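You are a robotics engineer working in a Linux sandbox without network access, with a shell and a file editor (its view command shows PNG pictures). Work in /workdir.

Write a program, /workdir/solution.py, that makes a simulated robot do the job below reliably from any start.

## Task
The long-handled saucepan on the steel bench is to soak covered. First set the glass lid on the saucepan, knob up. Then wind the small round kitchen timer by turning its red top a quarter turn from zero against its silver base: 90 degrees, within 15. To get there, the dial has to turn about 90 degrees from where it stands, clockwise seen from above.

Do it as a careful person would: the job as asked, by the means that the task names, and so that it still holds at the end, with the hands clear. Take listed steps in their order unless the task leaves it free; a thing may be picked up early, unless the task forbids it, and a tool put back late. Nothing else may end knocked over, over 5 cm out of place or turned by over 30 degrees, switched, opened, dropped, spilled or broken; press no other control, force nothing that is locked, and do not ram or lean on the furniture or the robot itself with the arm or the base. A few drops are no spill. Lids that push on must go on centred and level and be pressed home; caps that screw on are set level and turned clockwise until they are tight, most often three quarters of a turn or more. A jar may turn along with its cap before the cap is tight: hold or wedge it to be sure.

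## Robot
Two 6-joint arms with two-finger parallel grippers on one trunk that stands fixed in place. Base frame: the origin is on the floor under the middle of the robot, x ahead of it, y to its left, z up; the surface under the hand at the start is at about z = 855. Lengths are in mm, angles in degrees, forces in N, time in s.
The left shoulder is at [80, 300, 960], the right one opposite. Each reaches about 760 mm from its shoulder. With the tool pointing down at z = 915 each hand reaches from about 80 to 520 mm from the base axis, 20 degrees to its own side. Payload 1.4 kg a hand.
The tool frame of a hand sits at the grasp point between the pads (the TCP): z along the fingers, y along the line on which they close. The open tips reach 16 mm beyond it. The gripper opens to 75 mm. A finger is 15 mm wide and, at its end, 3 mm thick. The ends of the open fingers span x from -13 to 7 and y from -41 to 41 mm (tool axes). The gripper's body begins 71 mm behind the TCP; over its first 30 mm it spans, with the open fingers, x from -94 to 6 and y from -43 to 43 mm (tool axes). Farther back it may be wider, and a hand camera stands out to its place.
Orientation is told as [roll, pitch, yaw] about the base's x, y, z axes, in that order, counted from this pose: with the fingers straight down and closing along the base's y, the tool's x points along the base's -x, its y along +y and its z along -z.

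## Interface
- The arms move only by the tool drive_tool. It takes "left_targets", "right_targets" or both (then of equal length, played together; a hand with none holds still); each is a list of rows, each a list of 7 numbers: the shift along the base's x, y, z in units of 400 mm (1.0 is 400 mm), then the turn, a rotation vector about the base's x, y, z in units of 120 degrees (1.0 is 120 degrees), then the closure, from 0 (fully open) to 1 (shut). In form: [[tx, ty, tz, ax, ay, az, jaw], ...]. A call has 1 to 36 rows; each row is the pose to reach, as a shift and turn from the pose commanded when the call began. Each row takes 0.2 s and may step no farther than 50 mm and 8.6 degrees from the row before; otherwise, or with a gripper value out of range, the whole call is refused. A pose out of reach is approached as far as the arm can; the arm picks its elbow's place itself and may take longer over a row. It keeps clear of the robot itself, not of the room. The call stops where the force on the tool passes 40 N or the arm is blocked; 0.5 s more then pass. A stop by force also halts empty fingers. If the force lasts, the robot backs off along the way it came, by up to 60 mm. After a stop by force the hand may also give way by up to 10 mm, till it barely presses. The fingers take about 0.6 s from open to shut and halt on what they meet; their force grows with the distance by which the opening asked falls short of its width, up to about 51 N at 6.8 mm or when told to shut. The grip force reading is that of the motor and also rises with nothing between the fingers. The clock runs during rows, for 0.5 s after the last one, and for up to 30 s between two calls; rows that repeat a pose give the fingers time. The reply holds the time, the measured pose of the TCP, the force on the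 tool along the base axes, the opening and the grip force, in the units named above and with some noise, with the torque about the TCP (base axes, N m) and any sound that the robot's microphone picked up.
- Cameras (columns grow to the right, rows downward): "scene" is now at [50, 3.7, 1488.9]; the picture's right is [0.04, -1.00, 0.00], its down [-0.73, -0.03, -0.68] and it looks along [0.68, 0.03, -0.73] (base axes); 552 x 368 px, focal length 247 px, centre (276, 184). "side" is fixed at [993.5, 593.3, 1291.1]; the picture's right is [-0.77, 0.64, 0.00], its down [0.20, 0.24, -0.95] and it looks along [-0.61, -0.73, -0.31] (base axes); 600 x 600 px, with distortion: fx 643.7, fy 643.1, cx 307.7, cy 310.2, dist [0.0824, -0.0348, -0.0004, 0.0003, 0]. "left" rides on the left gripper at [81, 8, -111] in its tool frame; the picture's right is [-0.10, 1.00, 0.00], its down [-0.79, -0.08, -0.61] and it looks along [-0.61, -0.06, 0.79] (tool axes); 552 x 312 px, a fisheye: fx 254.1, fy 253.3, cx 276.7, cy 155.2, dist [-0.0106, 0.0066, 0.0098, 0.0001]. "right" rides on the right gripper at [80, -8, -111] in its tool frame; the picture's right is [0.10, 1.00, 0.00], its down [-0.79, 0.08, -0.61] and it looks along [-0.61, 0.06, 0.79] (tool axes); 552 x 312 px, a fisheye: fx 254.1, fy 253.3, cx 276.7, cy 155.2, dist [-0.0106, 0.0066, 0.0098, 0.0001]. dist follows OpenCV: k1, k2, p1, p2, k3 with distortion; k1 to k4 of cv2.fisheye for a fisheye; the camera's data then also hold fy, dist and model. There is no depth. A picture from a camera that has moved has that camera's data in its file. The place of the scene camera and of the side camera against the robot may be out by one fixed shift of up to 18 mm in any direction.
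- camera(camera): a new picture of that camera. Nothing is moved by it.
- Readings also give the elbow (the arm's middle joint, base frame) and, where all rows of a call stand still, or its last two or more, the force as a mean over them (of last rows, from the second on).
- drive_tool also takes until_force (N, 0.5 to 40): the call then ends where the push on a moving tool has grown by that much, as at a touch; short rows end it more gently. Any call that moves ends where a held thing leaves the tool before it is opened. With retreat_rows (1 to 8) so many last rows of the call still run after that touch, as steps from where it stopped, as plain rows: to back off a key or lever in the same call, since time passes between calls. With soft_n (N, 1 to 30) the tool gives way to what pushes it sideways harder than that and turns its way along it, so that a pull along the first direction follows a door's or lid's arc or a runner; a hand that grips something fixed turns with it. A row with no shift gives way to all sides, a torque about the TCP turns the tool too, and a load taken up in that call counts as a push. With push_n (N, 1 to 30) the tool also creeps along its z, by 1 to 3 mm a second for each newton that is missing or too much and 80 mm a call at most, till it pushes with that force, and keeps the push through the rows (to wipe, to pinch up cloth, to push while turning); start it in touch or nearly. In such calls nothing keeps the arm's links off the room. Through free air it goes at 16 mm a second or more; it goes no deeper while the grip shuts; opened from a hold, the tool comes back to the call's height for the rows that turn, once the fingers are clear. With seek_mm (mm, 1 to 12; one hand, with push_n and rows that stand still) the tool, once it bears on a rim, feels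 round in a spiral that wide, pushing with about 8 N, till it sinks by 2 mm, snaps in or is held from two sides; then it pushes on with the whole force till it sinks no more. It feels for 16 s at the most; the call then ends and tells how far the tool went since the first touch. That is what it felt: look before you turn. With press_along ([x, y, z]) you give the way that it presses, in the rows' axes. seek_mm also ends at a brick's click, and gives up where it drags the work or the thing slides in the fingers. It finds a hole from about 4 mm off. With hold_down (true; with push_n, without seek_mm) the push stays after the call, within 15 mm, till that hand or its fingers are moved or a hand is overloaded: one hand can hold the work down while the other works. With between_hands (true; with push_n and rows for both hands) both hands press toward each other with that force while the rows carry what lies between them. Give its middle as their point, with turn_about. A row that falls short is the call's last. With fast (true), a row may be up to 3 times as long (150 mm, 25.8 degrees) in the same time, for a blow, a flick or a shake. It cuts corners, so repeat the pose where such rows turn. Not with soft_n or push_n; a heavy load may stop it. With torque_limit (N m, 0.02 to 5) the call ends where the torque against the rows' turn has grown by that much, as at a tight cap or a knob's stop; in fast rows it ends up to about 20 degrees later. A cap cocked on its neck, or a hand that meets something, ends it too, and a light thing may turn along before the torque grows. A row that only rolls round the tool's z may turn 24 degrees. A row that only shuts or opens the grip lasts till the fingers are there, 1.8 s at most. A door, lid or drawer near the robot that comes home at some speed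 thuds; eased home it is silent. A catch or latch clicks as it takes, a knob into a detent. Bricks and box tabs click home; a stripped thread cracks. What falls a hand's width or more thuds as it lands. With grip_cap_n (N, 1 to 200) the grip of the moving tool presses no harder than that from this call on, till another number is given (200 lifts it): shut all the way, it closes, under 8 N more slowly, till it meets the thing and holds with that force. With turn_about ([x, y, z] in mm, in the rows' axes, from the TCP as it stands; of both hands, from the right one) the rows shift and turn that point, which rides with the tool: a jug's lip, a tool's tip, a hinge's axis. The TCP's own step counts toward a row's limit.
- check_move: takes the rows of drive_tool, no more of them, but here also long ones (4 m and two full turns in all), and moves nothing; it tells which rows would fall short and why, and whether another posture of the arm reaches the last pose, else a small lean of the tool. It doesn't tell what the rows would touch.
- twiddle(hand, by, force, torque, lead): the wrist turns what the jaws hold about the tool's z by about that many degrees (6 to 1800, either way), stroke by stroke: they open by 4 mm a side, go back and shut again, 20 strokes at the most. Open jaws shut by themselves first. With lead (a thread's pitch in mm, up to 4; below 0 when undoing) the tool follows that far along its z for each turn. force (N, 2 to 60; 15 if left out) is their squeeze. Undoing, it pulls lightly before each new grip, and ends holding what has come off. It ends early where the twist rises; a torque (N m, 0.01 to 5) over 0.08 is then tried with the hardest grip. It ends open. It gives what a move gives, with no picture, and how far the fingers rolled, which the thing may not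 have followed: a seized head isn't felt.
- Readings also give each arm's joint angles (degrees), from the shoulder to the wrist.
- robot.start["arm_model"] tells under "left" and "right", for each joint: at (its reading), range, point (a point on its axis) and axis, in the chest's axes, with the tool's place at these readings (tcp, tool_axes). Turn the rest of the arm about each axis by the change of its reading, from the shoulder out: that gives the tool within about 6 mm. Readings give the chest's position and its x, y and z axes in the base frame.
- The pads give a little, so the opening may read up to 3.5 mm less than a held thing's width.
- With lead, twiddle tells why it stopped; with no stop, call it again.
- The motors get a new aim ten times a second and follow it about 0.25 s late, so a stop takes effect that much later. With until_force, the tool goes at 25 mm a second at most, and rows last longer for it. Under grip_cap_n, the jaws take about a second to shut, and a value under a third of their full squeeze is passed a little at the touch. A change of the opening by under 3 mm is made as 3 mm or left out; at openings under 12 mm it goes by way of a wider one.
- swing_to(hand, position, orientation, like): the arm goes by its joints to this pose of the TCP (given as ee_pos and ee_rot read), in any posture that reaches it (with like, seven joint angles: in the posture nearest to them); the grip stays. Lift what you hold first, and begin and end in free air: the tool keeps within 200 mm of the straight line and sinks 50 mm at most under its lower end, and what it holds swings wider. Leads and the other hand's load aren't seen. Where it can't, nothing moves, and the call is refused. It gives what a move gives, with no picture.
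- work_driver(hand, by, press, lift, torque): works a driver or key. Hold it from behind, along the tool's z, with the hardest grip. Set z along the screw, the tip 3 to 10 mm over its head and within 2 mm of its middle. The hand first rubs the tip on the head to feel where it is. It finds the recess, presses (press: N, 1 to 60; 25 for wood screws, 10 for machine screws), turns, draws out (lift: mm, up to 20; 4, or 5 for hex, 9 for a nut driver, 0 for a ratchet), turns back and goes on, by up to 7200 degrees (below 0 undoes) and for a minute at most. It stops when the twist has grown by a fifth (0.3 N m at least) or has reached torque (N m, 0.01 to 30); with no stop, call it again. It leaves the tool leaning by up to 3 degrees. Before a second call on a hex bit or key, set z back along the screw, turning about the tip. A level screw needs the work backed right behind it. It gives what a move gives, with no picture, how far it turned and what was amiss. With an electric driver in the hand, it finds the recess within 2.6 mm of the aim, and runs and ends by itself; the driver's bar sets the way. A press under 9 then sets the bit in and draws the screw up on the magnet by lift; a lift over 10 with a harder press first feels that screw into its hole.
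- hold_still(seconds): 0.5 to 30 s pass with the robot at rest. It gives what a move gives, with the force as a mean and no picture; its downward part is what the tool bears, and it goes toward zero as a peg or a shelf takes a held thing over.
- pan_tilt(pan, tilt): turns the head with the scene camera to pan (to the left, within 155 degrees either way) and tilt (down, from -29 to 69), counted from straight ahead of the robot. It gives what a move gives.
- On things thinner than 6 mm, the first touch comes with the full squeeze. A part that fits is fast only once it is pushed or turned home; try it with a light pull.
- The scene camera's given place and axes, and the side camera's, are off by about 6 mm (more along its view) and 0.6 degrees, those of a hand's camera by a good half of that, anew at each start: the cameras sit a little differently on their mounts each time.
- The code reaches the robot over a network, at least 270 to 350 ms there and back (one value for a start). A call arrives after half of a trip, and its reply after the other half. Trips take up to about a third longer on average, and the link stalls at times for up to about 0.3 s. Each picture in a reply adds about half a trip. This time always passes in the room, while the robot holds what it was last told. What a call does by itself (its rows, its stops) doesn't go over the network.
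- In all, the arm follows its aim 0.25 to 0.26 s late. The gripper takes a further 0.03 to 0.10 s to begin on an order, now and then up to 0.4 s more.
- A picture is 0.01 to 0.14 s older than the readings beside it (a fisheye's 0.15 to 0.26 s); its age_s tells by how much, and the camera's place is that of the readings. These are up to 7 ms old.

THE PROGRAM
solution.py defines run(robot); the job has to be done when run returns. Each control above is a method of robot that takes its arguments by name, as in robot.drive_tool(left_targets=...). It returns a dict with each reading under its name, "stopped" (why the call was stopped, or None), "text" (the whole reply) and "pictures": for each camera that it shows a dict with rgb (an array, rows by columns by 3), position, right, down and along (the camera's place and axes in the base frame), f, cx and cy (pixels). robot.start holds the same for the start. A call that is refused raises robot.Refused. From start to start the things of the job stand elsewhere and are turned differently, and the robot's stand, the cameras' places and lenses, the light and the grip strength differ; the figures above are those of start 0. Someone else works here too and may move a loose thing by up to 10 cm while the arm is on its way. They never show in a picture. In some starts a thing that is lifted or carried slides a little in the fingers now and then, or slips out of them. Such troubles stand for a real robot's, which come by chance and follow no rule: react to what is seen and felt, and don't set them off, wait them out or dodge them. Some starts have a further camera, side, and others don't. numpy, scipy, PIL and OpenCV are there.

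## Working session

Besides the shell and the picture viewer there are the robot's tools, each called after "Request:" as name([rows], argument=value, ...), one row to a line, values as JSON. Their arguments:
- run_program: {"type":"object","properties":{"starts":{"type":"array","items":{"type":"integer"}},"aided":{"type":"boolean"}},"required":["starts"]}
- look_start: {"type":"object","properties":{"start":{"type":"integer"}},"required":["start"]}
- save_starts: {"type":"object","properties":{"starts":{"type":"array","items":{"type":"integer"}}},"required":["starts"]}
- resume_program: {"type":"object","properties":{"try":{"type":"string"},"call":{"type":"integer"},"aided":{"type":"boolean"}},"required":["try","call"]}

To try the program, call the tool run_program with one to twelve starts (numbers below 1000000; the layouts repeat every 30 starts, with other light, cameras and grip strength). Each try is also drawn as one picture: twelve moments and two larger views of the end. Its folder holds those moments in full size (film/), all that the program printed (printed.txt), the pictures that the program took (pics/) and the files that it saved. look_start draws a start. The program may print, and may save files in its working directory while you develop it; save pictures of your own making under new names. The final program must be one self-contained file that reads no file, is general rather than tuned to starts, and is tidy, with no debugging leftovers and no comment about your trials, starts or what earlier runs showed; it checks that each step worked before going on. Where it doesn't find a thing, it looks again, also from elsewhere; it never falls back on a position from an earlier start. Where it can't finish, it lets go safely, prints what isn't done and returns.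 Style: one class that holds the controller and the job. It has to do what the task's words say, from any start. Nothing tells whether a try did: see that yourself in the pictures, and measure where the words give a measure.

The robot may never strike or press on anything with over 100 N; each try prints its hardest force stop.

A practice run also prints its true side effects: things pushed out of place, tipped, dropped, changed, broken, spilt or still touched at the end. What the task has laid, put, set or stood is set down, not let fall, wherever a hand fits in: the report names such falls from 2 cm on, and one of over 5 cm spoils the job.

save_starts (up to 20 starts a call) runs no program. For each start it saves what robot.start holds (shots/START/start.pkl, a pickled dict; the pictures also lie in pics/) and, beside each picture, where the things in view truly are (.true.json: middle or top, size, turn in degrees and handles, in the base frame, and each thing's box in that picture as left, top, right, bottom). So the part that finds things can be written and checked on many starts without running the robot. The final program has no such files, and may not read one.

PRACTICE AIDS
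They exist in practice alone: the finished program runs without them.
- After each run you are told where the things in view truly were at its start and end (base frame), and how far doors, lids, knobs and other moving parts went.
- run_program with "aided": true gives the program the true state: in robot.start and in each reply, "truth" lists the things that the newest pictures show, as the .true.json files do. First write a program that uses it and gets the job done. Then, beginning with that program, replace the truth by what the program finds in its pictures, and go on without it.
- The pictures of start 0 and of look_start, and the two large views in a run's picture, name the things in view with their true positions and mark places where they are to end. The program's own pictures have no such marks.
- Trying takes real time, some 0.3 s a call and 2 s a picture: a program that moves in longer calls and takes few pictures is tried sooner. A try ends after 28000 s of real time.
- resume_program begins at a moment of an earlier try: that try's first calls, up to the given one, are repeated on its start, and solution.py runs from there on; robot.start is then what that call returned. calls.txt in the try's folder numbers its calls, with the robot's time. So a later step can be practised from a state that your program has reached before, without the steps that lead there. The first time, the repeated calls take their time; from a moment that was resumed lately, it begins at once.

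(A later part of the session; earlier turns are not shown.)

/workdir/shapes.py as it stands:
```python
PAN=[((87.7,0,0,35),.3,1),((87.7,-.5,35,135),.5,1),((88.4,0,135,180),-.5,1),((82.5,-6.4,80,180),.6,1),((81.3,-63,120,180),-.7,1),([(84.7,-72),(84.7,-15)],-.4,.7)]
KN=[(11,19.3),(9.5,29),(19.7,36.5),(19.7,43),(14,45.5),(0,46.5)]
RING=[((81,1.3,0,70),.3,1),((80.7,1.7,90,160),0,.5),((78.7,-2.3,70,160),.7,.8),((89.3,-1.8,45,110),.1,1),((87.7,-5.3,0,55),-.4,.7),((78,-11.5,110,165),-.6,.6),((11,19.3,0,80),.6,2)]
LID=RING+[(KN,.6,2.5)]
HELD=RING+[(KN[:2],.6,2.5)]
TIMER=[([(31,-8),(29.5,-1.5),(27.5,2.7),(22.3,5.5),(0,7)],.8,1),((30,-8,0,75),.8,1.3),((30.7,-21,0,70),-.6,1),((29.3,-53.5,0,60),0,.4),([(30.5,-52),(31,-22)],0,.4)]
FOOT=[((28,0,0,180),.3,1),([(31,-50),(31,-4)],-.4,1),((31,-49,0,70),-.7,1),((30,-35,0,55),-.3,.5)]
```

```bash
cd /workdir; cat refine.py; echo ----; cat h4.py; echo ----; cat tab.py; echo; ls runs | tail -30; ls runs/014_* | head -30; cat mont.py
```

```text
from ds import *
from vis import *
import copy
np.set_printoptions(precision=1,suppress=True,linewidth=200)
def parts_support(shape,items,F):
    """mean unsigned / signed support of a shape"""
    u=[]
    for (v,c,n),f in zip(items,F):
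        ax=frame(v,c,n)
        try: P,S,pol,w=trace(shape,ax@(v['position']-c))
        except ValueError: continue
        u.append([support(v,f,(P@ax+c)[None],S@ax,p)[0]@w for p in (pol,0,1)])
    return np.mean(u,0)
def crop(v,c,rad):
    v=dict(v);m=project(v,c+rad*np.array([[1,0,0],[-1,0,0],[0,1,0],[0,-1,0],[0,0,1],[0,0,-1],[.7,.7,0],[-.7,.7,0],[.7,-.7,0],[-.7,-.7,0]]))
    return np.clip(m.min(0)-10,0,None).astype(int),np.clip(m.max(0)+10,0,None).astype(int)
def prep(items,chan,rad,floor=2.):
    out=[];E=[]
    for v,c,n in items:
        a,b=crop(v,c,rad);e=edges(chan(v),floor)[2*a[1]:2*b[1],2*a[0]:2*b[0]].copy()
        v=dict(v);v['cx']-=a[0];v['cy']-=a[1];v['rgb']=v['rgb'][a[1]:b[1],a[0]:b[0]]
        out.append((v,c,n));E.append(e)
    return out,E
def refine(shape,items,E,rounds=3,fixed=(),blur=.9,first=(6,3)):
    shape=[[np.array(p,float),a,b] for p,a,b in shape]
    F=[soften(e,blur) for e in E]
    for it in range(rounds):
        new=[];sc=[]
        for (v,c,n),e in zip(items,E):
            c,n,s=fit(v,e,shape,c,n,*(first if it==0 else (2,1)),blurs=(2,2,1.5,1.5,1,1,.8,.8,.8),count=1500);new.append((v,c,n));sc.append(s)
        items=new;print('round',it,'score %.3f min %.3f'%(np.mean(sc),np.min(sc)))
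        for k,part in enumerate(shape):
            p=part[0];idx=[(0,),(1,)] if p.ndim==1 else [(i,j) for i in range(len(p)) for j in (0,1) if p[i,0]>0 or j]
            best=parts_support([part],items,F)[0]
            for step in(1,.5,.25):
                for _ in range(2):
                    for ix in idx:
                        if (k,*ix) in fixed: continue
                        for d in(step,-step):
                            p[ix]+=d;s=parts_support([part],items,F)[0]
                            if s>best+(2e-3 if p.ndim>1 else 0):best=s;break
                            p[ix]-=d
    for part in shape: print(part[0].tolist(),part[1:],parts_support([part],items,F).round(2).tolist())
    return shape,items
----
from refine import *
from shapes import *
from job import between,angle
T=pickle.load(open('v/truelid.pkl','rb'))
rng=np.random.default_rng(1);H=[];ER=[]
for s,c,n,pc,pn in T:
    v=s['pic'];e=edges(brightness(v));p,Rr=pose(s,'right')
    if s['tag']=='rest': sh=LID;c2,n2,sc=fit(v,e,sh,pc+6*pn,pn,[12,12,4],4)
    else: sh=HELD;c2,n2,sc=fit(v,e,sh,p-41*UP,UP,15,5)
    out=unit(level(pc-v['position']));B=np.array([out,np.cross(UP,out),UP])@between(pn,UP)
    er=np.r_[B@(c2-c),angle(n2,pn)-s['truth']['saucepan lid']['tilt'],np.degrees(B@(n2-n))[:2],sc]
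    if s['tag']=='rest': print(s['run'],'tilt %.1f true %d'%(angle(n2,pn),s['truth']['saucepan lid']['tilt']),'h %.1f'%((c2-pc)@pn),er[:6],round(sc,2))
    else:
        H.append((s,c2,n2));ER.append(er)
        if abs(er[:3]).max()>3.5 or abs(er[3])>1.5: print('   hover',s['run'],s['n'],er[:6],round(sc,2))
ER=np.array(ER);print('hover mean',ER.mean(0).round(2).tolist(),'std',ER.std(0).round(2).tolist(),ER[:,6].min())
items,E=prep([(s['pic'],c,n) for s,c,n in H],brightness,100);F=[soften(e,.9) for e in E]
print([parts_support([p],items,F).round(2).tolist() for p in HELD])
----
import pickle,json,glob,os,sys
for i in sorted(int(x) for x in os.listdir('shots')):
    s=pickle.load(open(f'shots/{i}/start.pkl','rb'))
    th={}
    for f in glob.glob(f'shots/{i}/pics/*.true.json'):
        for t in json.load(open(f))['things']:
            th.setdefault(t['name'],t)
    L,P,T,D=[th.get(k,{}) for k in('saucepan lid','saucepan','kitchen timer','dial')]
    print(i,list(s['pictures']),s['left_ee_pos'],s['right_ee_pos'],s['head pan, tilt'],s['chest position'], s['pictures']['scene']['position'], s['pictures']['scene']['f'])
    print('   lid',L.get('centre'),L.get('size'),L.get('foot_top_z'),L.get('handles'),'pan',P.get('centre'),P.get('size'),P.get('yaw'),P.get('handles'))
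    print('   timer',T.get('centre'),T.get('size'),T.get('yaw'),D.get('centre'),D.get('now'), [k for k in th if k not in('saucepan lid','saucepan','kitchen timer','dial')])

004_start0
005_start16
006_start1
006_start13
006_start19
006_start28
006_start4
006_start5
007_start16
008_start0
009_start0
010_start0
011_start16
012_start16
013_start0
013_start1
013_start2
013_start3
013_start4
013_start5
014_start11
014_start12
014_start14
014_start15
014_start17
014_start20
014_start25
014_start26
014_start6
014_start9
runs/014_start11:
calls.txt
debug.txt
film
film.png
pics
printed.txt
shots.pkl
solution.py

runs/014_start12:
calls.txt
debug.txt
film
film.png
pics
printed.txt
shots.pkl
solution.py

runs/014_start14:
calls.txt
debug.txt
film
film.png
pics
printed.txt
shots.pkl
solution.py

import sys,cv2,numpy as np
def mont(ims,cols,out,scale=1):
    ims=[cv2.resize(i,None,fx=scale,fy=scale,interpolation=cv2.INTER_CUBIC) if scale!=1 else i for i in ims]
    h=max(i.shape[0] for i in ims);w=max(i.shape[1] for i in ims)
    rows=(len(ims)+cols-1)//cols
    M=np.zeros((rows*h,cols*w,3),np.uint8)
    for k,i in enumerate(ims):
        M[k//cols*h:k//cols*h+i.shape[0],k%cols*w:k%cols*w+i.shape[1]]=i
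    cv2.imwrite(out,M)
if __name__=='__main__':
    mont([cv2.imread(f) for f in sys.argv[4:]],int(sys.argv[2]),sys.argv[1],float(sys.argv[3]))
```

```bash
cd /workdir; d=$(ls -d runs/014_* | head -1); cut -c1-230 $d/debug.txt | head -130
```

```text
1 1.7 left [ -0.5  -0.3 119.5] [0. 0. 0.] 0.0 -> [ 397.9  299.5 1004.9] [0.4, -0.9, -0.5] 75.0 F [-4.9, 0.3, -2.3] | lid [620.0, -120.0, 884.0] 0 pan [680. 100.] tim [542.0, 325.0, 872.0] 0 0.0 
2 3.8 left [-47.9  80.5  40.1] [  2.7 -24.   15.6] 0.0 -> [ 352.1  380.  1044.4] [0.2, -24.2, 15.1] 75.0 F [0.7, 0.3, -0.3] | lid [620.0, -120.0, 884.0] 0 pan [680. 100.] tim [542.0, 325.0, 872.0] 0 0.0 
3 5.8 right [ -0.2  -0.3 120.8] [0. 0. 0.] 0.0 -> [ 397.2 -300.9 1003.8] [0.3, -0.2, 0.0] 75.0 F [-2.3, 0.8, -2.0] | lid [620.0, -120.0, 884.0] 0 pan [680. 100.] tim [542.0, 325.0, 872.0] 0 0.0 
4 7.9 right [-47.2 -79.1  41.2] [ -3.6 -24.6 -15.2] 0.0 -> [ 352.4 -379.3 1045.2] [-0.2, -24.6, -15.1] 75.0 F [4.5, -2.0, 3.7] | lid [620.0, -120.0, 884.0] 0 pan [680. 100.] tim [542.0, 325.0, 872.0] 0 0.0 
7 13.0 left [ 175.7 -231.1   33.6] [ -0.6 -16.  -32.9] 0.0 -> [ 526.   150.7 1082.5] [-0.5, -41.0, -16.7] 75.0 F [-6.9, 2.3, -5.2] | lid [620.0, -120.0, 884.0] 0 pan [680. 100.] tim [542.0, 325.0, 872.0] 0 0.0 
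9 16.8 right [177.4 230.6 -82.7] [  0.5 -17.7  32.8] 0.0 -> [ 525.1 -151.4  966. ] [0.1, -42.4, 17.3] 75.0 F [-3.2, -0.8, 0.2] | lid [620.0, -120.0, 884.0] 0 pan [680. 100.] tim [542.0, 325.0, 872.0] 0 0.0 
11 18.9 right [ 52.1  17.6 -41. ] [  5.6 -17.8   0.4] 0.0 -> [ 580.6 -132.1  930.9] [0.3, -61.6, 17.6] 75.0 F [0.0, -0.1, 2.1] | lid [620.0, -120.0, 884.0] 0 pan [680. 100.] tim [542.0, 325.0, 872.0] 0 0.0 
12 20.2 right [-3.4 -1.7 -5.9] [-0.3  0.5 -0. ] 0.0 -> [ 576.4 -133.1  922. ] [0.2, -61.1, 17.6] 75.0 F [-2.3, -1.0, -0.3] | lid [620.0, -120.0, 884.0] 0 pan [680. 100.] tim [542.0, 325.0, 872.0] 0 0.0 
14 22.6 right [ 43.6  13.1 -15. ] [-0.1  0.1  0. ] 0.0 -> [ 621.6 -120.1  907.9] [0.0, -61.6, 18.1] 75.0 F [-7.8, -2.2, -0.1] | lid [620.0, -120.0, 884.0] 0 pan [680. 100.] tim [542.0, 325.0, 872.0] 0 0.0 
16 24.5 right [-1.6  0.1 -0.9] [-0.2  0.6 -0.3] 0.0 -> [ 621.4 -119.5  908.1] [-0.1, -61.4, 18.2] 75.0 F [-4.4, -2.0, 0.7] | lid [620.0, -120.0, 884.0] 0 pan [680. 100.] tim [542.0, 325.0, 872.0] 0 0.0 
17 26.1 right [0. 0. 0.] [0. 0. 0.] 1.0 -> [ 623.4 -116.9  912.3] [0.7, -62.0, 17.7] 39.1 F [-2.7, -1.5, -0.1] | lid [620.0, -119.0, 884.0] 0 pan [680. 100.] tim [542.0, 325.0, 872.0] 0 0.0 
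19 28.3 right [ 5.7  1.9 35. ] [ 0.9 -2.8 -0. ] 1.0 -> [ 621.2 -117.8  915.9] [0.4, -60.8, 17.7] 39.1 F [0.4, -0.3, -3.6] | lid [617.0, -121.0, 886.0] 1 pan [680. 100.] tim [542.0, 325.0, 872.0] 0 0.0 
20 29.6 right [ 1.1  0.4 12. ] [ 0.3 -0.5  0.1] 1.0 -> [ 618.5 -119.5  917.7] [0.3, -59.5, 17.9] 39.1 F [-0.1, -0.6, -4.8] | lid [614.0, -122.0, 888.0] 3 pan [680. 100.] tim [542.0, 325.0, 872.0] 0 0.0 
21 30.8 right [ 2.4  1.3 12. ] [ 0.5 -1.2  0.1] 1.0 -> [ 616.4 -119.7  919.3] [0.3, -58.8, 18.0] 39.1 F [1.3, -0.8, -6.2] | lid [611.0, -123.0, 889.0] 4 pan [680. 100.] tim [542.0, 325.0, 872.0] 0 0.0 
22 32.1 right [ 3.5  1.4 12. ] [ 0.6 -1.5  0. ] 1.0 -> [ 620.5 -117.9  929.8] [0.1, -59.9, 18.2] 39.1 F [0.7, -0.5, -6.0] | lid [616.0, -121.0, 900.0] 3 pan [680. 100.] tim [542.0, 325.0, 872.0] 0 0.0 
23 33.8 right [-65.5   0.    5. ] [0. 0. 0.] 1.0 -> [ 556.4 -118.8  943.9] [-0.9, -60.0, 19.4] 39.1 F [4.9, 1.5, -2.9] | lid [552.0, -123.0, 914.0] 3 pan [680. 100.] tim [542.0, 325.0, 872.0] 0 0.0 
24 35.7 right [  0.    0.  104.1] [0. 0. 0.] 1.0 -> [ 560.2 -117.5 1043.3] [-0.5, -60.6, 18.8] 39.1 F [-0.1, -1.3, -5.4] | lid [556.0, -122.0, 1014.0] 2 pan [680. 100.] tim [542.0, 325.0, 872.0] 0 0.0 
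   # lay right flat 62.0 pitch 8.0 short 32.3
26 39.0 right [ 84.2 194.6  -4.3] [ 4.6 -8.2 14.3] 1.0 -> [ 645.4   75.9 1035. ] [2.2, -69.3, 30.0] 39.1 F [-3.6, -3.4, -6.2] | lid [645.0, 72.0, 995.0] 6 pan [680. 100.] tim [542.0, 325.0, 872.0] 0 0.0 
   # hover [-32.8 -26.   38.3] [-0.1 -0.1  1. ] [5.6 8.4 0. ] [ 0.1 -0.8 -0.1]
28 40.8 right [5.  8.4 2.6] [ 0.1 -0.8 -0. ] 1.0 -> [ 653.1   84.4 1044.6] [1.7, -71.0, 30.6] 39.1 F [-4.6, -3.3, -3.2] | lid [648.0, 77.0, 1006.0] 8 pan [680. 100.] tim [542.0, 325.0, 872.0] 0 0.0 
   # hover [-29.6 -20.4  41.5] [-0.1 -0.1  1. ] [2.5 2.9 0. ] [-0.7  0.8 -0. ]
30 42.3 right [ 3.   3.4 -2.4] [-0.6  0.8 -0. ] 1.0 -> [ 653.    84.5 1044.5] [1.7, -71.0, 30.5] 39.1 F [-2.5, -2.2, -3.7] | lid [648.0, 78.0, 1007.0] 8 pan [680. 100.] tim [542.0, 325.0, 872.0] 0 0.0 
   # hover [-29.6 -20.5  41.5] [-0.1 -0.1  1. ] [2.5 2.9 0. ] [-0.6  0.8 -0. ]
32 43.9 right [ 3.   3.4 -4.4] [-0.6  0.8 -0. ] 1.0 -> [ 651.7   84.5 1050.7] [1.6, -71.6, 30.5] 39.1 F [-6.9, -5.0, -3.9] | lid [647.0, 77.0, 1005.0] 8 pan [680. 100.] tim [542.0, 325.0, 872.0] 0 0.0 
   # hover [-31.3 -21.3  49.6] [-0.1 -0.1  1. ] [4.1 3.7 0. ] [-0.9  1.3 -0. ]
34 45.6 right [  5.    4.4 -14.4] [-0.9  1.3 -0. ] 1.0 -> [ 651.6   85.2 1039.7] [1.0, -70.4, 31.3] 39.1 F [2.4, 1.5, -1.7] | lid [646.0, 77.0, 1002.0] 8 pan [680. 100.] tim [542.0, 325.0, 872.0] 0 0.0 
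   # hover [-31.9 -20.8  36.4] [-0.1 -0.1  1. ] [4.8 3.3 0. ] [-0.1  0.4  0. ]
36 47.3 right [ 5.   3.4 -3.4] [-0.1  0.4  0. ] 1.0 -> [ 651.7   85.  1029.3] [1.0, -69.3, 31.3] 39.1 F [-9.3, -5.4, -5.2] | lid [646.0, 77.0, 987.0] 6 pan [680. 100.] tim [542.0, 325.0, 872.0] 0 0.0 
37 48.7 right [ 0.  0. -6.] [0. 0. 0.] 1.0 -> [ 652.2   85.3 1012.7] [0.9, -68.5, 31.4] 39.1 F [13.8, 8.3, -1.1] | lid [650.0, 80.0, 984.0] 5 pan [680. 100.] tim [542.0, 325.0, 872.0] 0 0.0 
   # down -10.6 [ -4.4  -3.3 -27. ] 4.4 6.5
38 50.2 right [ 0.  0. -6.] [0. 0. 0.] 1.0 -> [ 652.6   85.9 1016.9] [1.0, -69.7, 31.3] 39.1 F [10.2, 5.0, -0.8] | lid [651.0, 81.0, 981.0] 4 pan [680. 100.] tim [542.0, 325.0, 872.0] 0 0.0 
   # down -0.4 [ -4.   -2.7 -22.8] 8.6 7.7
39 51.6 right [ 0.  0. -6.] [0. 0. 0.] 1.0 -> [ 652.9   86.2 1016.5] [1.1, -70.3, 31.2] 39.1 F [9.2, 5.3, 0.1] | lid [651.0, 81.0, 981.0] 4 pan [680. 100.] tim [542.0, 325.0, 872.0] 0 0.0 
   # down 5.2 [ -3.7  -2.4 -23.2] 8.2 8.3
40 53.1 right [ 0.  0. -6.] [0. 0. 0.] 1.0 -> [ 653.    86.5 1015.7] [1.1, -70.9, 31.2] 39.1 F [9.4, 5.7, 2.0] | lid [652.0, 81.0, 980.0] 3 pan [680. 100.] tim [542.0, 325.0, 872.0] 0 0.0 
   # down 10.4 [ -3.6  -2.1 -24. ] 7.4 8.9
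41 54.6 right [ 0.  0. -6.] [0. 0. 0.] 1.0 -> [ 653.6   86.7 1014.1] [1.2, -71.7, 31.1] 39.1 F [4.7, 3.6, 0.6] | lid [652.0, 82.0, 979.0] 2 pan [680. 100.] tim [542.0, 325.0, 872.0] 0 0.0 
   # down 14.8 [ -3.   -1.9 -25.6] 5.8 9.7
42 56.0 right [ 0.  0. -6.] [0. 0. 0.] 1.0 -> [ 654.7   87.2 1012.4] [1.3, -72.5, 31.0] 39.1 F [-2.1, -0.4, -1.9] | lid [653.0, 82.0, 978.0] 1 pan [680. 100.] tim [542.0, 325.0, 872.0] 0 0.0 
   # down 19.1 [ -1.9  -1.4 -27.3] 4.1 10.5
43 57.5 right [ 0.  0. -6.] [0. 0. 0.] 1.0 -> [ 655.1   87.6 1012.3] [1.3, -73.2, 30.9] 39.1 F [8.4, 5.0, 2.0] | lid [653.0, 82.0, 977.0] 0 pan [680. 100.] tim [542.0, 325.0, 872.0] 0 0.0 
   # down 25.0 [ -1.5  -1.  -27.4] 4.0 11.2
44 58.9 right [ 0.  0. -6.] [0. 0. 0.] 1.0 -> [ 655.7   88.1 1011.9] [1.4, -74.0, 30.9] 39.1 F [4.9, 3.5, 0.4] | lid [654.0, 83.0, 977.0] 0 pan [680. 100.] tim [542.0, 325.0, 872.0] 0 0.0 
   # down 30.6 [ -0.9  -0.5 -27.8] 3.6 12.0
45 60.4 right [ 0.  0. -6.] [0. 0. 0.] 1.0 -> [ 657.    88.8 1011.9] [1.4, -74.9, 30.9] 39.1 F [8.1, 4.6, 3.0] | lid [655.0, 84.0, 977.0] 0 pan [680. 100.] tim [542.0, 325.0, 872.0] 0 0.0 
   # down 36.6 [  0.4   0.2 -27.8] 3.6 12.9
46 61.8 right [ 0.  0. -6.] [0. 0. 0.] 1.0 -> [ 656.8   88.9 1011.5] [1.4, -75.9, 30.8] 39.1 F [2.4, 1.0, 1.9] | lid [655.0, 84.0, 977.0] 0 pan [680. 100.] tim [542.0, 325.0, 872.0] 0 0.0 
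   # down 42.2 [  0.2   0.3 -28.2] 3.2 13.9
47 63.3 right [0. 0. 0.] [0. 0. 0.] 0.0 -> [ 655.9   88.5 1006.2] [1.3, -75.3, 30.9] 75.0 F [4.7, 3.2, 1.1] | lid [669.0, 90.0, 974.0] 8 pan [680. 100.] tim [542.0, 325.0, 872.0] 0 0.0 
48 65.1 right [-75.6 -48.8  45. ] [0. 0. 0.] 0.0 -> [ 581.4   39.7 1044.4] [1.1, -74.3, 31.1] 75.0 F [5.1, 2.6, -1.0] | lid [669.0, 90.0, 974.0] 8 pan [680. 100.] tim [542.0, 325.0, 872.0] 0 0.0 
   # LAID 0 False
51 68.0 right [-35.8 -26.4  33.6] [-12.8  19.5   0.7] 0.0 -> [ 541.9   13.8 1089. ] [0.1, -52.4, 32.9] 75.0 F [-11.8, -7.8, -7.9] | lid [669.0, 90.0, 974.0] 8 pan [680. 100.] tim [542.0, 325.0, 872.0] 0 0.0 
52 69.3 right [  3.7  -0.5 -11. ] [-0.8  1.1 -0.1] 0.0 -> [ 546.    14.1 1079. ] [0.2, -50.9, 32.7] 75.0 F [-7.2, -4.2, -3.7] | lid [669.0, 90.0, 974.0] 8 pan [680. 100.] tim [542.0, 325.0, 872.0] 0 0.0 
54 71.5 left [ 55.6 -26.8 -30.3] [ 0.1 -1.  -1.5] 0.0 -> [ 581.9  122.9 1048.1] [0.0, -41.5, -18.9] 75.0 F [-7.4, 2.7, -5.4] | lid [669.0, 90.0, 974.0] 8 pan [680. 100.] tim [542.0, 325.0, 872.0] 0 0.0 
56 73.6 left [ 47.5 -16.4 -33.1] [ -6.  -17.5   0.1] 0.0 -> [ 630.3  105.2 1009.1] [0.4, -59.1, -19.3] 75.0 F [6.8, -1.4, 1.3] | lid [669.0, 90.0, 974.0] 8 pan [680. 100.] tim [542.0, 325.0, 872.0] 0 0.0 
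57 74.9 left [-0.9  1.3  5.9] [-0.5 -0.8  0.2] 0.0 -> [ 628.8  106.  1012. ] [0.3, -59.7, -19.1] 75.0 F [7.7, -1.4, 1.0] | lid [669.0, 90.0, 974.0] 8 pan [680. 100.] tim [542.0, 325.0, 872.0] 0 0.0 
59 77.2 left [ 43.2 -14.  -15. ] [-0.3 -0.3  0.1] 0.0 -> [ 671.6   93.  1011.3] [0.2, -62.0, -19.1] 75.0 F [-5.7, 2.5, -1.7] | lid [669.0, 90.0, 974.0] 8 pan [680. 100.] tim [542.0, 325.0, 872.0] 0 0.0 
60 78.5 left [  0.4  -1.  -14.3] [0.5 1.9 0.2] 0.0 -> [ 673.4   91.5 1005. ] [-0.2, -61.3, -18.6] 75.0 F [-7.5, 1.7, -0.2] | lid [669.0, 90.0, 974.0] 8 pan [680. 100.] tim [542.0, 325.0, 872.0] 0 0.0 
61 79.7 left [-1.4  0.5 -8. ] [0.5 1.2 0. ] 0.0 -> [ 674.8   90.9 1004.1] [-0.4, -61.0, -18.6] 75.0 F [-1.2, 1.1, 2.1] | lid [669.0, 90.0, 974.0] 8 pan [680. 100.] tim [542.0, 325.0, 872.0] 0 0.0 
62 81.0 left [-2.8  1.1 -7.1] [0.5 0.8 0.2] 0.0 -> [ 675.5   89.1 1003.3] [-0.8, -61.3, -18.1] 75.0 F [1.9, -0.8, 3.3] | lid [669.0, 90.0, 974.0] 8 pan [680. 100.] tim [542.0, 325.0, 872.0] 0 0.0 
64 82.8 left [-3.5  2.9 -6.3] [0.8 1.1 0. ] 0.0 -> [ 675.4   90.5 1002.9] [-0.7, -61.1, -18.0] 75.0 F [2.1, -1.1, 5.3] | lid [669.0, 90.0, 974.0] 8 pan [680. 100.] tim [542.0, 325.0, 872.0] 0 0.0 
65 84.0 left [-3.4  1.5 -5.9] [ 0.7  0.9 -0.2] 0.0 -> [ 677.4   88.1 1002.1] [-0.9, -62.2, -18.2] 75.0 F [11.0, -4.6, 5.2] | lid [669.0, 90.0, 974.0] 8 pan [680. 100.] tim [542.0, 325.0, 872.0] 0 0.0 
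66 85.3 left [-5.4  3.9 -5.1] [1.1 1.9 0.2] 0.0 -> [672.7  88.7 998.5] [-0.9, -60.5, -18.4] 75.0 F [0.0, -1.1, 3.0] | lid [672.0, 95.0, 974.0] 6 pan [680. 100.] tim [542.0, 325.0, 872.0] 0 0.0 
67 86.6 left [-0.7  3.3 -1.5] [0.6 0.3 0.4] 0.0 -> [671.7  89.4 998.7] [-0.7, -60.3, -18.4] 75.0 F [-0.6, -0.6, 1.9] | lid [672.0, 95.0, 974.0] 6 pan [680. 100.] tim [542.0, 325.0, 872.0] 0 0.0 
68 88.7 left [0. 0. 0.] [0. 0. 0.] 1.0 -> [ 676.    95.5 1004.4] [0.7, -61.4, -18.6] 38.8 F [1.1, 0.0, 2.7] | lid [672.0, 96.0, 974.0] 6 pan [679. 100.] tim [542.0, 325.0, 872.0] 0 0.0 
70 91.0 left [ 5.7 -1.9 35. ] [-0.9 -2.9 -0. ] 1.0 -> [ 667.6   97.  1006.3] [1.6, -58.2, -19.8] 38.9 F [-5.8, 2.4, -2.2] | lid [661.0, 98.0, 975.0] 8 pan [679. 100.] tim [542.0, 325.0, 872.0] 0 0.0 
71 92.2 left [ 4.2 -0.8 12. ] [-0.7 -1.4  0.2] 1.0 -> [ 664.3   98.5 1006.8] [1.9, -57.0, -20.1] 38.9 F [-8.0, 2.0, -3.7] | lid [657.0, 100.0, 976.0] 9 pan [679. 100.] tim [542.0, 325.0, 872.0] 0 0.0 
72 93.5 left [ 5.9 -1.5 12. ] [-1.  -2.   0.2] 1.0 -> [ 664.7   98.7 1007.2] [1.9, -56.8, -19.8] 38.9 F [-7.7, 2.3, -4.6] | lid [658.0, 100.0, 975.0] 10 pan [679. 100.] tim [542.0, 325.0, 872.0] 0 0.0 
73 94.7 left [ 5.6 -1.6 12. ] [-1.  -2.1  0.1] 1.0 -> [ 666.5   99.  1007.7] [1.7, -57.1, -19.3] 38.9 F [-8.5, 3.7, -5.2] | lid [659.0, 101.0, 975.0] 9 pan [679. 100.] tim [542.0, 325.0, 872.0] 0 0.0 
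74 96.0 left [ 4.8 -1.8 12. ] [-0.9 -2.  -0.1] 1.0 -> [ 671.8   98.7 1017.1] [1.3, -58.8, -18.9] 38.9 F [2.4, -1.3, -1.5] | lid [665.0, 100.0, 983.0] 8 pan [679. 100.] tim [542.0, 325.0, 872.0] 0 0.0 
75 97.3 left [ 2.1 -1.6 12. ] [-0.6 -1.2 -0.1] 1.0 -> [ 674.4   98.  1026.2] [1.0, -59.8, -18.6] 38.9 F [-9.1, 2.9, -6.4] | lid [668.0, 99.0, 992.0] 7 pan [679. 100.] tim [542.0, 325.0, 872.0] 0 0.0 
   # lay left flat 66.6 pitch -4.0 short 5
77 99.3 left [-8.7  6.6 12.8] [ 4.7 -4.4 -3.6] 1.0 -> [ 668.4  103.2 1024.3] [11.0, -60.4, -31.1] 38.8 F [9.3, -3.9, -0.1] | lid [663.0, 106.0, 988.0] 6 pan [679. 100.] tim [542.0, 325.0, 872.0] 0 0.0 
   # hover [-18.    5.6  23.2] [ 0.1 -0.   1. ] [13.2 -4.1  0. ] [ 0.3 -1.8 -0.1]
79 101.3 left [12.  -4.3 17.9] [ 0.3 -1.8 -0.1] 1.0 -> [ 680.9   99.  1065.3] [14.9, -64.3, -34.8] 38.6 F [-10.8, 3.4, -6.7] | lid [676.0, 103.0, 1030.0] 1 pan [679. 100.] tim [542.0, 325.0, 872.0] 0 0.0 
   # hover [-3.9  3.2 64. ] [ 0. -0.  1.] [-0.8 -1.7  0. ] [ 0.9  2.5 -0. ]
81 103.0 left [  1.   -2.3 -25.1] [ 0.9  2.5 -0. ] 1.0 -> [ 681.7   97.3 1037.1] [13.3, -61.4, -33.6] 38.6 F [2.4, -0.6, -1.5] | lid [675.0, 103.0, 1002.0] 3 pan [679. 100.] tim [542.0, 325.0, 872.0] 0 0.0 
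   # hover [-4.9  4.  36.1] [ 0.1 -0.   1. ] [ 0.2 -2.4  0. ] [-0.1 -0.3  0. ]
83 105.0 left [-0.  -1.6 -6. ] [-0.1 -0.2  0. ] 1.0 -> [ 681.6   96.9 1024.9] [13.0, -60.7, -33.3] 38.6 F [5.2, -2.8, 0.8] | lid [675.0, 103.0, 990.0] 4 pan [679. 100.] tim [542.0, 325.0, 872.0] 0 0.0 
84 106.5 left [ 0.  -1.4 -6. ] [-0.2 -0.5 -0. ] 1.0 -> [ 684.2   95.3 1011.5] [13.3, -61.2, -33.6] 38.6 F [10.1, -3.7, -0.2] | lid [678.0, 101.0, 976.0] 3 pan [679. 100.] tim [542.0, 325.0, 872.0] 0 0.0 
85 108.0 left [ 0. -0. -6.] [0. 0. 0.] 1.0 -> [ 685.2   94.8 1010.6] [13.7, -61.9, -33.9] 38.6 F [9.8, -2.0, -0.4] | lid [680.0, 101.0, 974.0] 3 pan [679. 100.] tim [542.0, 325.0, 872.0] 0 0.0 
   # down 5.1 [  3.5  -0.2 -26.5] 4.6 -3.8
86 109.4 left [ 2.4 -0.8 -6. ] [0. 0. 0.] 1.0 -> [ 685.5   94.8 1009.5] [13.7, -62.0, -34.0] 38.6 F [2.3, -0.5, -1.5] | lid [680.0, 101.0, 974.0] 3 pan [679. 100.] tim [542.0, 325.0, 872.0] 0 0.0 
   # down 10.0 [  3.8  -0.2 -27.6] 3.5 -3.7
87 110.9 left [ 2.4 -0.8 -6. ] [0. 0. 0.] 1.0 -> [ 687.3   94.8 1008.5] [13.9, -62.4, -34.1] 38.6 F [-1.9, 0.7, 0.0] | lid [682.0, 100.0, 974.0] 2 pan [679. 100.] tim [542.0, 325.0, 872.0] 0 0.0 
   # down 15.0 [  5.6  -0.2 -28.6] 2.5 -3.3
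88 112.4 left [ 2.4 -0.8 -6. ] [0. 0. 0.] 1.0 -> [ 687.6   93.9 1007.6] [13.8, -62.6, -34.0] 38.6 F [-6.5, 2.2, -1.5] | lid [682.0, 100.0, 973.0] 2 pan [681.4 100. ] tim [542.0, 325.0, 872.0] 0 0.0 
   # down 20.1 [  5.9  -1.1 -29.5] 1.6 -3.1
89 113.8 left [ 2.4 -0.8 -6. ] [0. 0. 0.] 1.0 -> [ 687.7   93.8 1007.4] [13.8, -62.6, -34.0] 38.6 F [-1.9, 1.5, 0.5] | lid [682.0, 100.0, 973.0] 2 pan [681.4 100. ] tim [542.0, 325.0, 872.0] 0 0.0 
   # down 25.9 [  6.   -1.2 -29.7] 1.4 -3.1
90 115.3 left [ 2.4 -0.8 -6. ] [0. 0. 0.] 1.0 -> [ 689.1   93.1 1006.2] [13.9, -63.0, -34.1] 38.6 F [-9.8, 4.0, -0.8] | lid [684.0, 99.0, 973.0] 2 pan [682.4 100. ] tim [542.0, 325.0, 872.0] 0 0.0 
   # down 30.7 [  7.4  -1.9 -30.9] 0.2 -2.7
91 116.7 left [ 2.4 -0.8 -6. ] [0. 0. 0.] 1.0 -> [ 692.6   92.1 1005.2] [14.2, -63.6, -34.2] 38.6 F [-9.7, 3.8, -0.1] | lid [688.0, 98.0, 972.0] 1 pan [686.9  98.9] tim [542.0, 325.0, 872.0] 0 0.0 
   # down 35.7 [ 10.9  -2.9 -31.9] -0.8 -2.1
92 118.2 left [ 2.4 -0.8 -6. ] [0. 0. 0.] 1.0 -> [ 695.9   90.9 1004.2] [13.9, -64.4, -33.7] 38.6 F [-11.4, 3.6, 0.5] | lid [691.0, 97.0, 971.0] 0 pan [689.9  96.9] tim [542.0, 325.0, 872.0] 0 0.0 
   # down 40.7 [ 14.2  -4.1 -32.9] -1.8 -1.4
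93 119.8 left [0. 0. 0.] [0. 0. 0.] 0.0 -> [ 700.8   89.5 1005.9] [16.2, -65.7, -36.0] 74.6 F [-6.1, 2.0, 0.0] | lid [691.0, 97.0, 970.0] 0 pan [689.9  96.9] tim [542.0, 325.0, 872.0] 0 0.0 
94 121.7 left [-85.7  27.6  45. ] [0. 0. 0.] 0.0 -> [ 619.4  114.9 1034.6] [15.8, -64.8, -35.7] 74.6 F [5.3, -2.1, 0.8] | lid [691.0, 97.0, 970.0] 0 pan [689.9  96.9] tim [542.0, 325.0, 872.0] 0 0.0 
   # LAID 1 True
97 126.8 right [-197.  -393.5  -34.8] [ -4.2  26.5 -47.4] 0.0 -> [ 352.4 -381.7 1039.7] [-0.4, -24.6, -15.1] 75.0 F [2.0, -0.5, 0.4] | lid [691.0, 97.0, 970.0] 0 pan [689.9  96.9] tim [542.0, 325.0, 872.0] 0 0.0 
98 130.5 left [-269.3  265.3   10.4] [-4.4 41.6 37.5] 0.0 -> [ 349.2  380.4 1048.2] [0.6, -25.1, 15.3] 74.6 F [1.4, -1.6, -3.7] | lid [691.0, 97.0, 970.0] 0 pan [689.9  96.9] tim [542.0, 325.0, 872.0] 0 0.0 
100 133.2 left [137.9 -58.2 -67.2] [ -0.6   0.  -12.6] 0.0 -> [485.6 323.9 989.4] [-0.2, -26.0, 3.4] 74.6 F [1.1, 1.5, 0.3] | lid [691.0, 97.0, 970.0] 0 pan [689.9  96.9] tim [542.0, 325.0, 872.0] 0 0.0 
102 135.4 left [ 44.4   0.5 -46.4] [ 0.1  1.  -0.3] 0.0 -> [530.  323.5 942.3] [-0.2, -25.1, 3.0] 74.6 F [-5.5, -0.1, -2.7] | lid [691.0, 97.0, 970.0] 0 pan [689.9  96.9] tim [542.0, 325.0, 872.0] 0 0.0 
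104 137.7 left [ 12.    1.5 -22.3] [0.2 0.1 0.1] 0.0 -> [542.9 324.8 920.9] [0.0, -25.1, 2.8] 74.6 F [-5.9, 1.1, -1.4] | lid [691.0, 97.0, 970.0] 0 pan [689.9  96.9] tim [542.0, 325.0, 872.0] 0 0.0 
106 139.5 left [-0.9  0.2 -9.9] [-0.   0.1  0.2] 0.0 -> [544.1 324.7 914.1] [0.0, -25.4, 2.7] 74.6 F [1.0, -0.2, 0.9] | lid [691.0, 97.0, 970.0] 0 pan [689.9  96.9] tim [542.0, 325.0, 872.0] 0 0.0 
107 140.8 left [-2.1  0.3 -3.1] [-0.   0.4  0.3] 0.0 -> [542.6 324.4 911.9] [0.0, -25.0, 2.8] 74.6 F [0.6, 1.5, 1.5] | lid [691.0, 97.0, 970.0] 0 pan [689.9  96.9] tim [542.0, 325.0, 872.0] 0 0.0 
108 143.1 left [0. 0. 0.] [0. 0. 0.] 1.0 -> [541.1 325.  908.7] [0.2, -24.7, 2.7] 61.3 F [-4.9, -0.9, -0.1] | lid [691.0, 97.0, 970.0] 0 pan [689.9  96.9] tim [542.0, 324.0, 872.0] 0 0.0 
110 145.3 left [-25.   -1.3  70. ] [0. 0. 0.] 1.0 -> [512.7 323.4 961.7] [0.2, -22.4, 2.8] 61.3 F [1.9, 0.2, -2.2] | lid [691.0, 97.0, 970.0] 0 pan [689.9  96.9] tim [512.0, 322.0, 925.0] 3 0.0 
111 149.0 left [ -17.8 -243.4   53.3] [-90.1   2.1  -6.9] 1.0 -> [ 501.2   80.7 1027.2] [-89.4, 0.4, 19.4] 61.3 F [-0.4, -0.4, -0.7] | lid [691.0, 97.0, 970.0] 0 pan [689.9  96.9] tim [520.0, 47.0, 1019.0] 91 0.0 
112 150.2 left [ -6.3  -0.7 -27.2] [0. 0. 0.] 1.0 -> [494.6  81.  997.7] [-89.2, 0.8, 19.2] 61.3 F [0.9, -0.1, -0.5] | lid [691.0, 97.0, 970.0] 0 pan [689.9  96.9] tim [514.0, 47.0, 990.0] 90 0.0 
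114 156.0 right [127.1 297.7 -42.1] [  2.2 -89.  108.9] 0.0 -> [476.3 -84.8 998.8] [-89.8, -44.7, 174.1] 75.0 F [-5.5, -2.2, 0.7] | lid [691.0, 97.0, 970.0] 0 pan [689.9  96.9] tim [514.0, 47.0, 989.0] 90 -0.0 
116 158.8 right [ 31.8  70.1 -10. ] [ 0.4 -0.   0.3] 0.0 -> [507.6 -13.8 992.6] [-90.3, -43.8, 175.0] 75.0 F [-4.4, -1.3, 1.4] | lid [691.0, 97.0, 970.0] 0 pan [689.9  96.9] tim [514.0, 47.0, 989.0] 90 -0.0 
118 160.8 right [ 2.7 22.  -3.7] [-0.   0.  -0.3] 0.0 -> [509.7   9.3 986.4] [-90.3, -44.0, 174.7] 75.0 F [-4.3, -1.8, 0.7] | lid [691.0, 97.0, 970.0] 0 pan [689.9  96.9] tim [514.0, 47.0, 989.0] 90 -0.0 
119 162.1 right [ 0.6 -1.1  2.5] [-0.  -0.2  0. ] 0.0 -> [510.6   8.5 987.5] [-90.4, -43.9, 174.7] 75.0 F [-4.5, -1.4, 0.5] | lid [691.0, 97.0, 970.0] 0 pan [689.9  96.9] tim [514.0, 47.0, 989.0] 90 -0.0 
121 164.3 right [ 2.6 30.5  1.5] [-0.1  0.   0.1] 0.0 -> [513.2  37.9 992.6] [-90.8, -43.5, 175.1] 75.0 F [-3.9, -1.6, 1.8] | lid [691.0, 97.0, 970.0] 0 pan [689.9  96.9] tim [513.0, 47.0, 989.0] 90 -0.0 
122 165.5 right [ 0.   1.1 -3.6] [-0.3  0.4 -0.1] 0.0 -> [514.6  38.4 988.6] [-90.1, -44.0, 174.6] 75.0 F [-4.3, -2.3, 2.0] | lid [691.0, 97.0, 970.0] 0 pan [689.9  96.9] tim [513.0, 47.0, 989.0] 90 -0.0 
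124 167.9 right [0. 0. 0.] [0. 0. 0.] 1.0 -> [514.4  38.7 988.3] [-90.1, -44.3, 174.6] 61.2 F [-3.2, -1.6, 1.9] | lid [691.0, 97.0, 970.0] 0 pan [689.9  96.9] tim [513.0, 47.0, 989.0] 90 -0.0 
126 172.3 right [0. 0. 0.] [ 8.9 92.6  0.1] 1.0 -> [505.7  41.9 986.1] [90.9, -49.1, -3.1] 61.2 F [-6.0, -1.8, 0.1] | lid [691.0, 97.0, 970.0] 0 pan [689.9  96.9] tim [523.0, 53.0, 987.0] 91 68.5 
   # wound 80.6
127 173.7 right [0. 0. 0.] [ 0.5 12.4  0.1] 1.0 -> [504.1  41.4 988.2] [90.1, -34.8, -1.8] 61.2 F [-7.7, -3.5, 0.1] | lid [691.0, 97.0, 970.0] 0 pan [689.9  96.9] tim [523.0, 53.0, 987.0] 91 84.3 
   # wound 96.4
128 175.0 right [0. 0. 0.] [-0.1 -3.4 -0. ] 1.0 -> [504.2  41.4 988.1] [90.1, -35.5, -1.7] 61.2 F [-1.5, -1.3, 0.3] | lid [691.0, 97.0, 970.0] 0 pan [689.9  96.9] tim [523.0, 53.0, 987.0] 91 84.5 
   # wound 96.4
129 176.3 right [0. 0. 0.] [-0.1 -3.4 -0. ] 1.0 -> [504.1  41.5 987.2] [90.1, -37.2, -1.4] 61.2 F [-2.6, -1.5, -0.8] | lid [691.0, 97.0, 970.0] 0 pan [689.9  96.9] tim [523.0, 53.0, 987.0] 90 84.5 
   # wound 96.3
131 178.0 right [0. 0. 0.] [0. 0. 0.] 0.0 -> [509.6  41.8 987.3] [90.2, -37.4, -3.2] 75.0 F [0.0, 0.0, 0.5] | lid [691.0, 97.0, 970.0] 0 pan [689.9  96.9] tim [518.0, 50.0, 986.0] 90 84.5 
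132 179.8 right [ -10.6 -109.5   -0.4] [0. 0. 0.] 0.0 -> [507.5 -69.7 979.5] [89.3, -35.7, -4.9] 75.0 F [2.5, 0.4, -1.5] | lid [691.0, 97.0, 970.0] 0 pan [689.9  96.9] tim [515.0, 43.0, 986.0] 89 84.3 
133 183.5 left [ 27.6 245.4 -26.1] [89.7 -3.6  5.1] 1.0 -> [514.4 323.6 972.1] [-0.7, -22.8, 1.4] 61.3 F [-3.0, 0.4, -2.2] | lid [691.0, 97.0, 970.0] 0 pan [689.9  96.9] tim [519.0, 323.0, 934.0] 1 84.2 
134 185.0 left [ 26.7   1.4 -45.4] [ 0.9 -1.9  1.7] 1.0 -> [542.3 326.4 930.2] [0.7, -25.1, 1.9] 61.3 F [-2.3, 0.3, -0.4] | lid [691.0, 97.0, 970.0] 0 pan [689.9  96.9] tim [548.0, 327.0, 892.0] 3 84.2 
```

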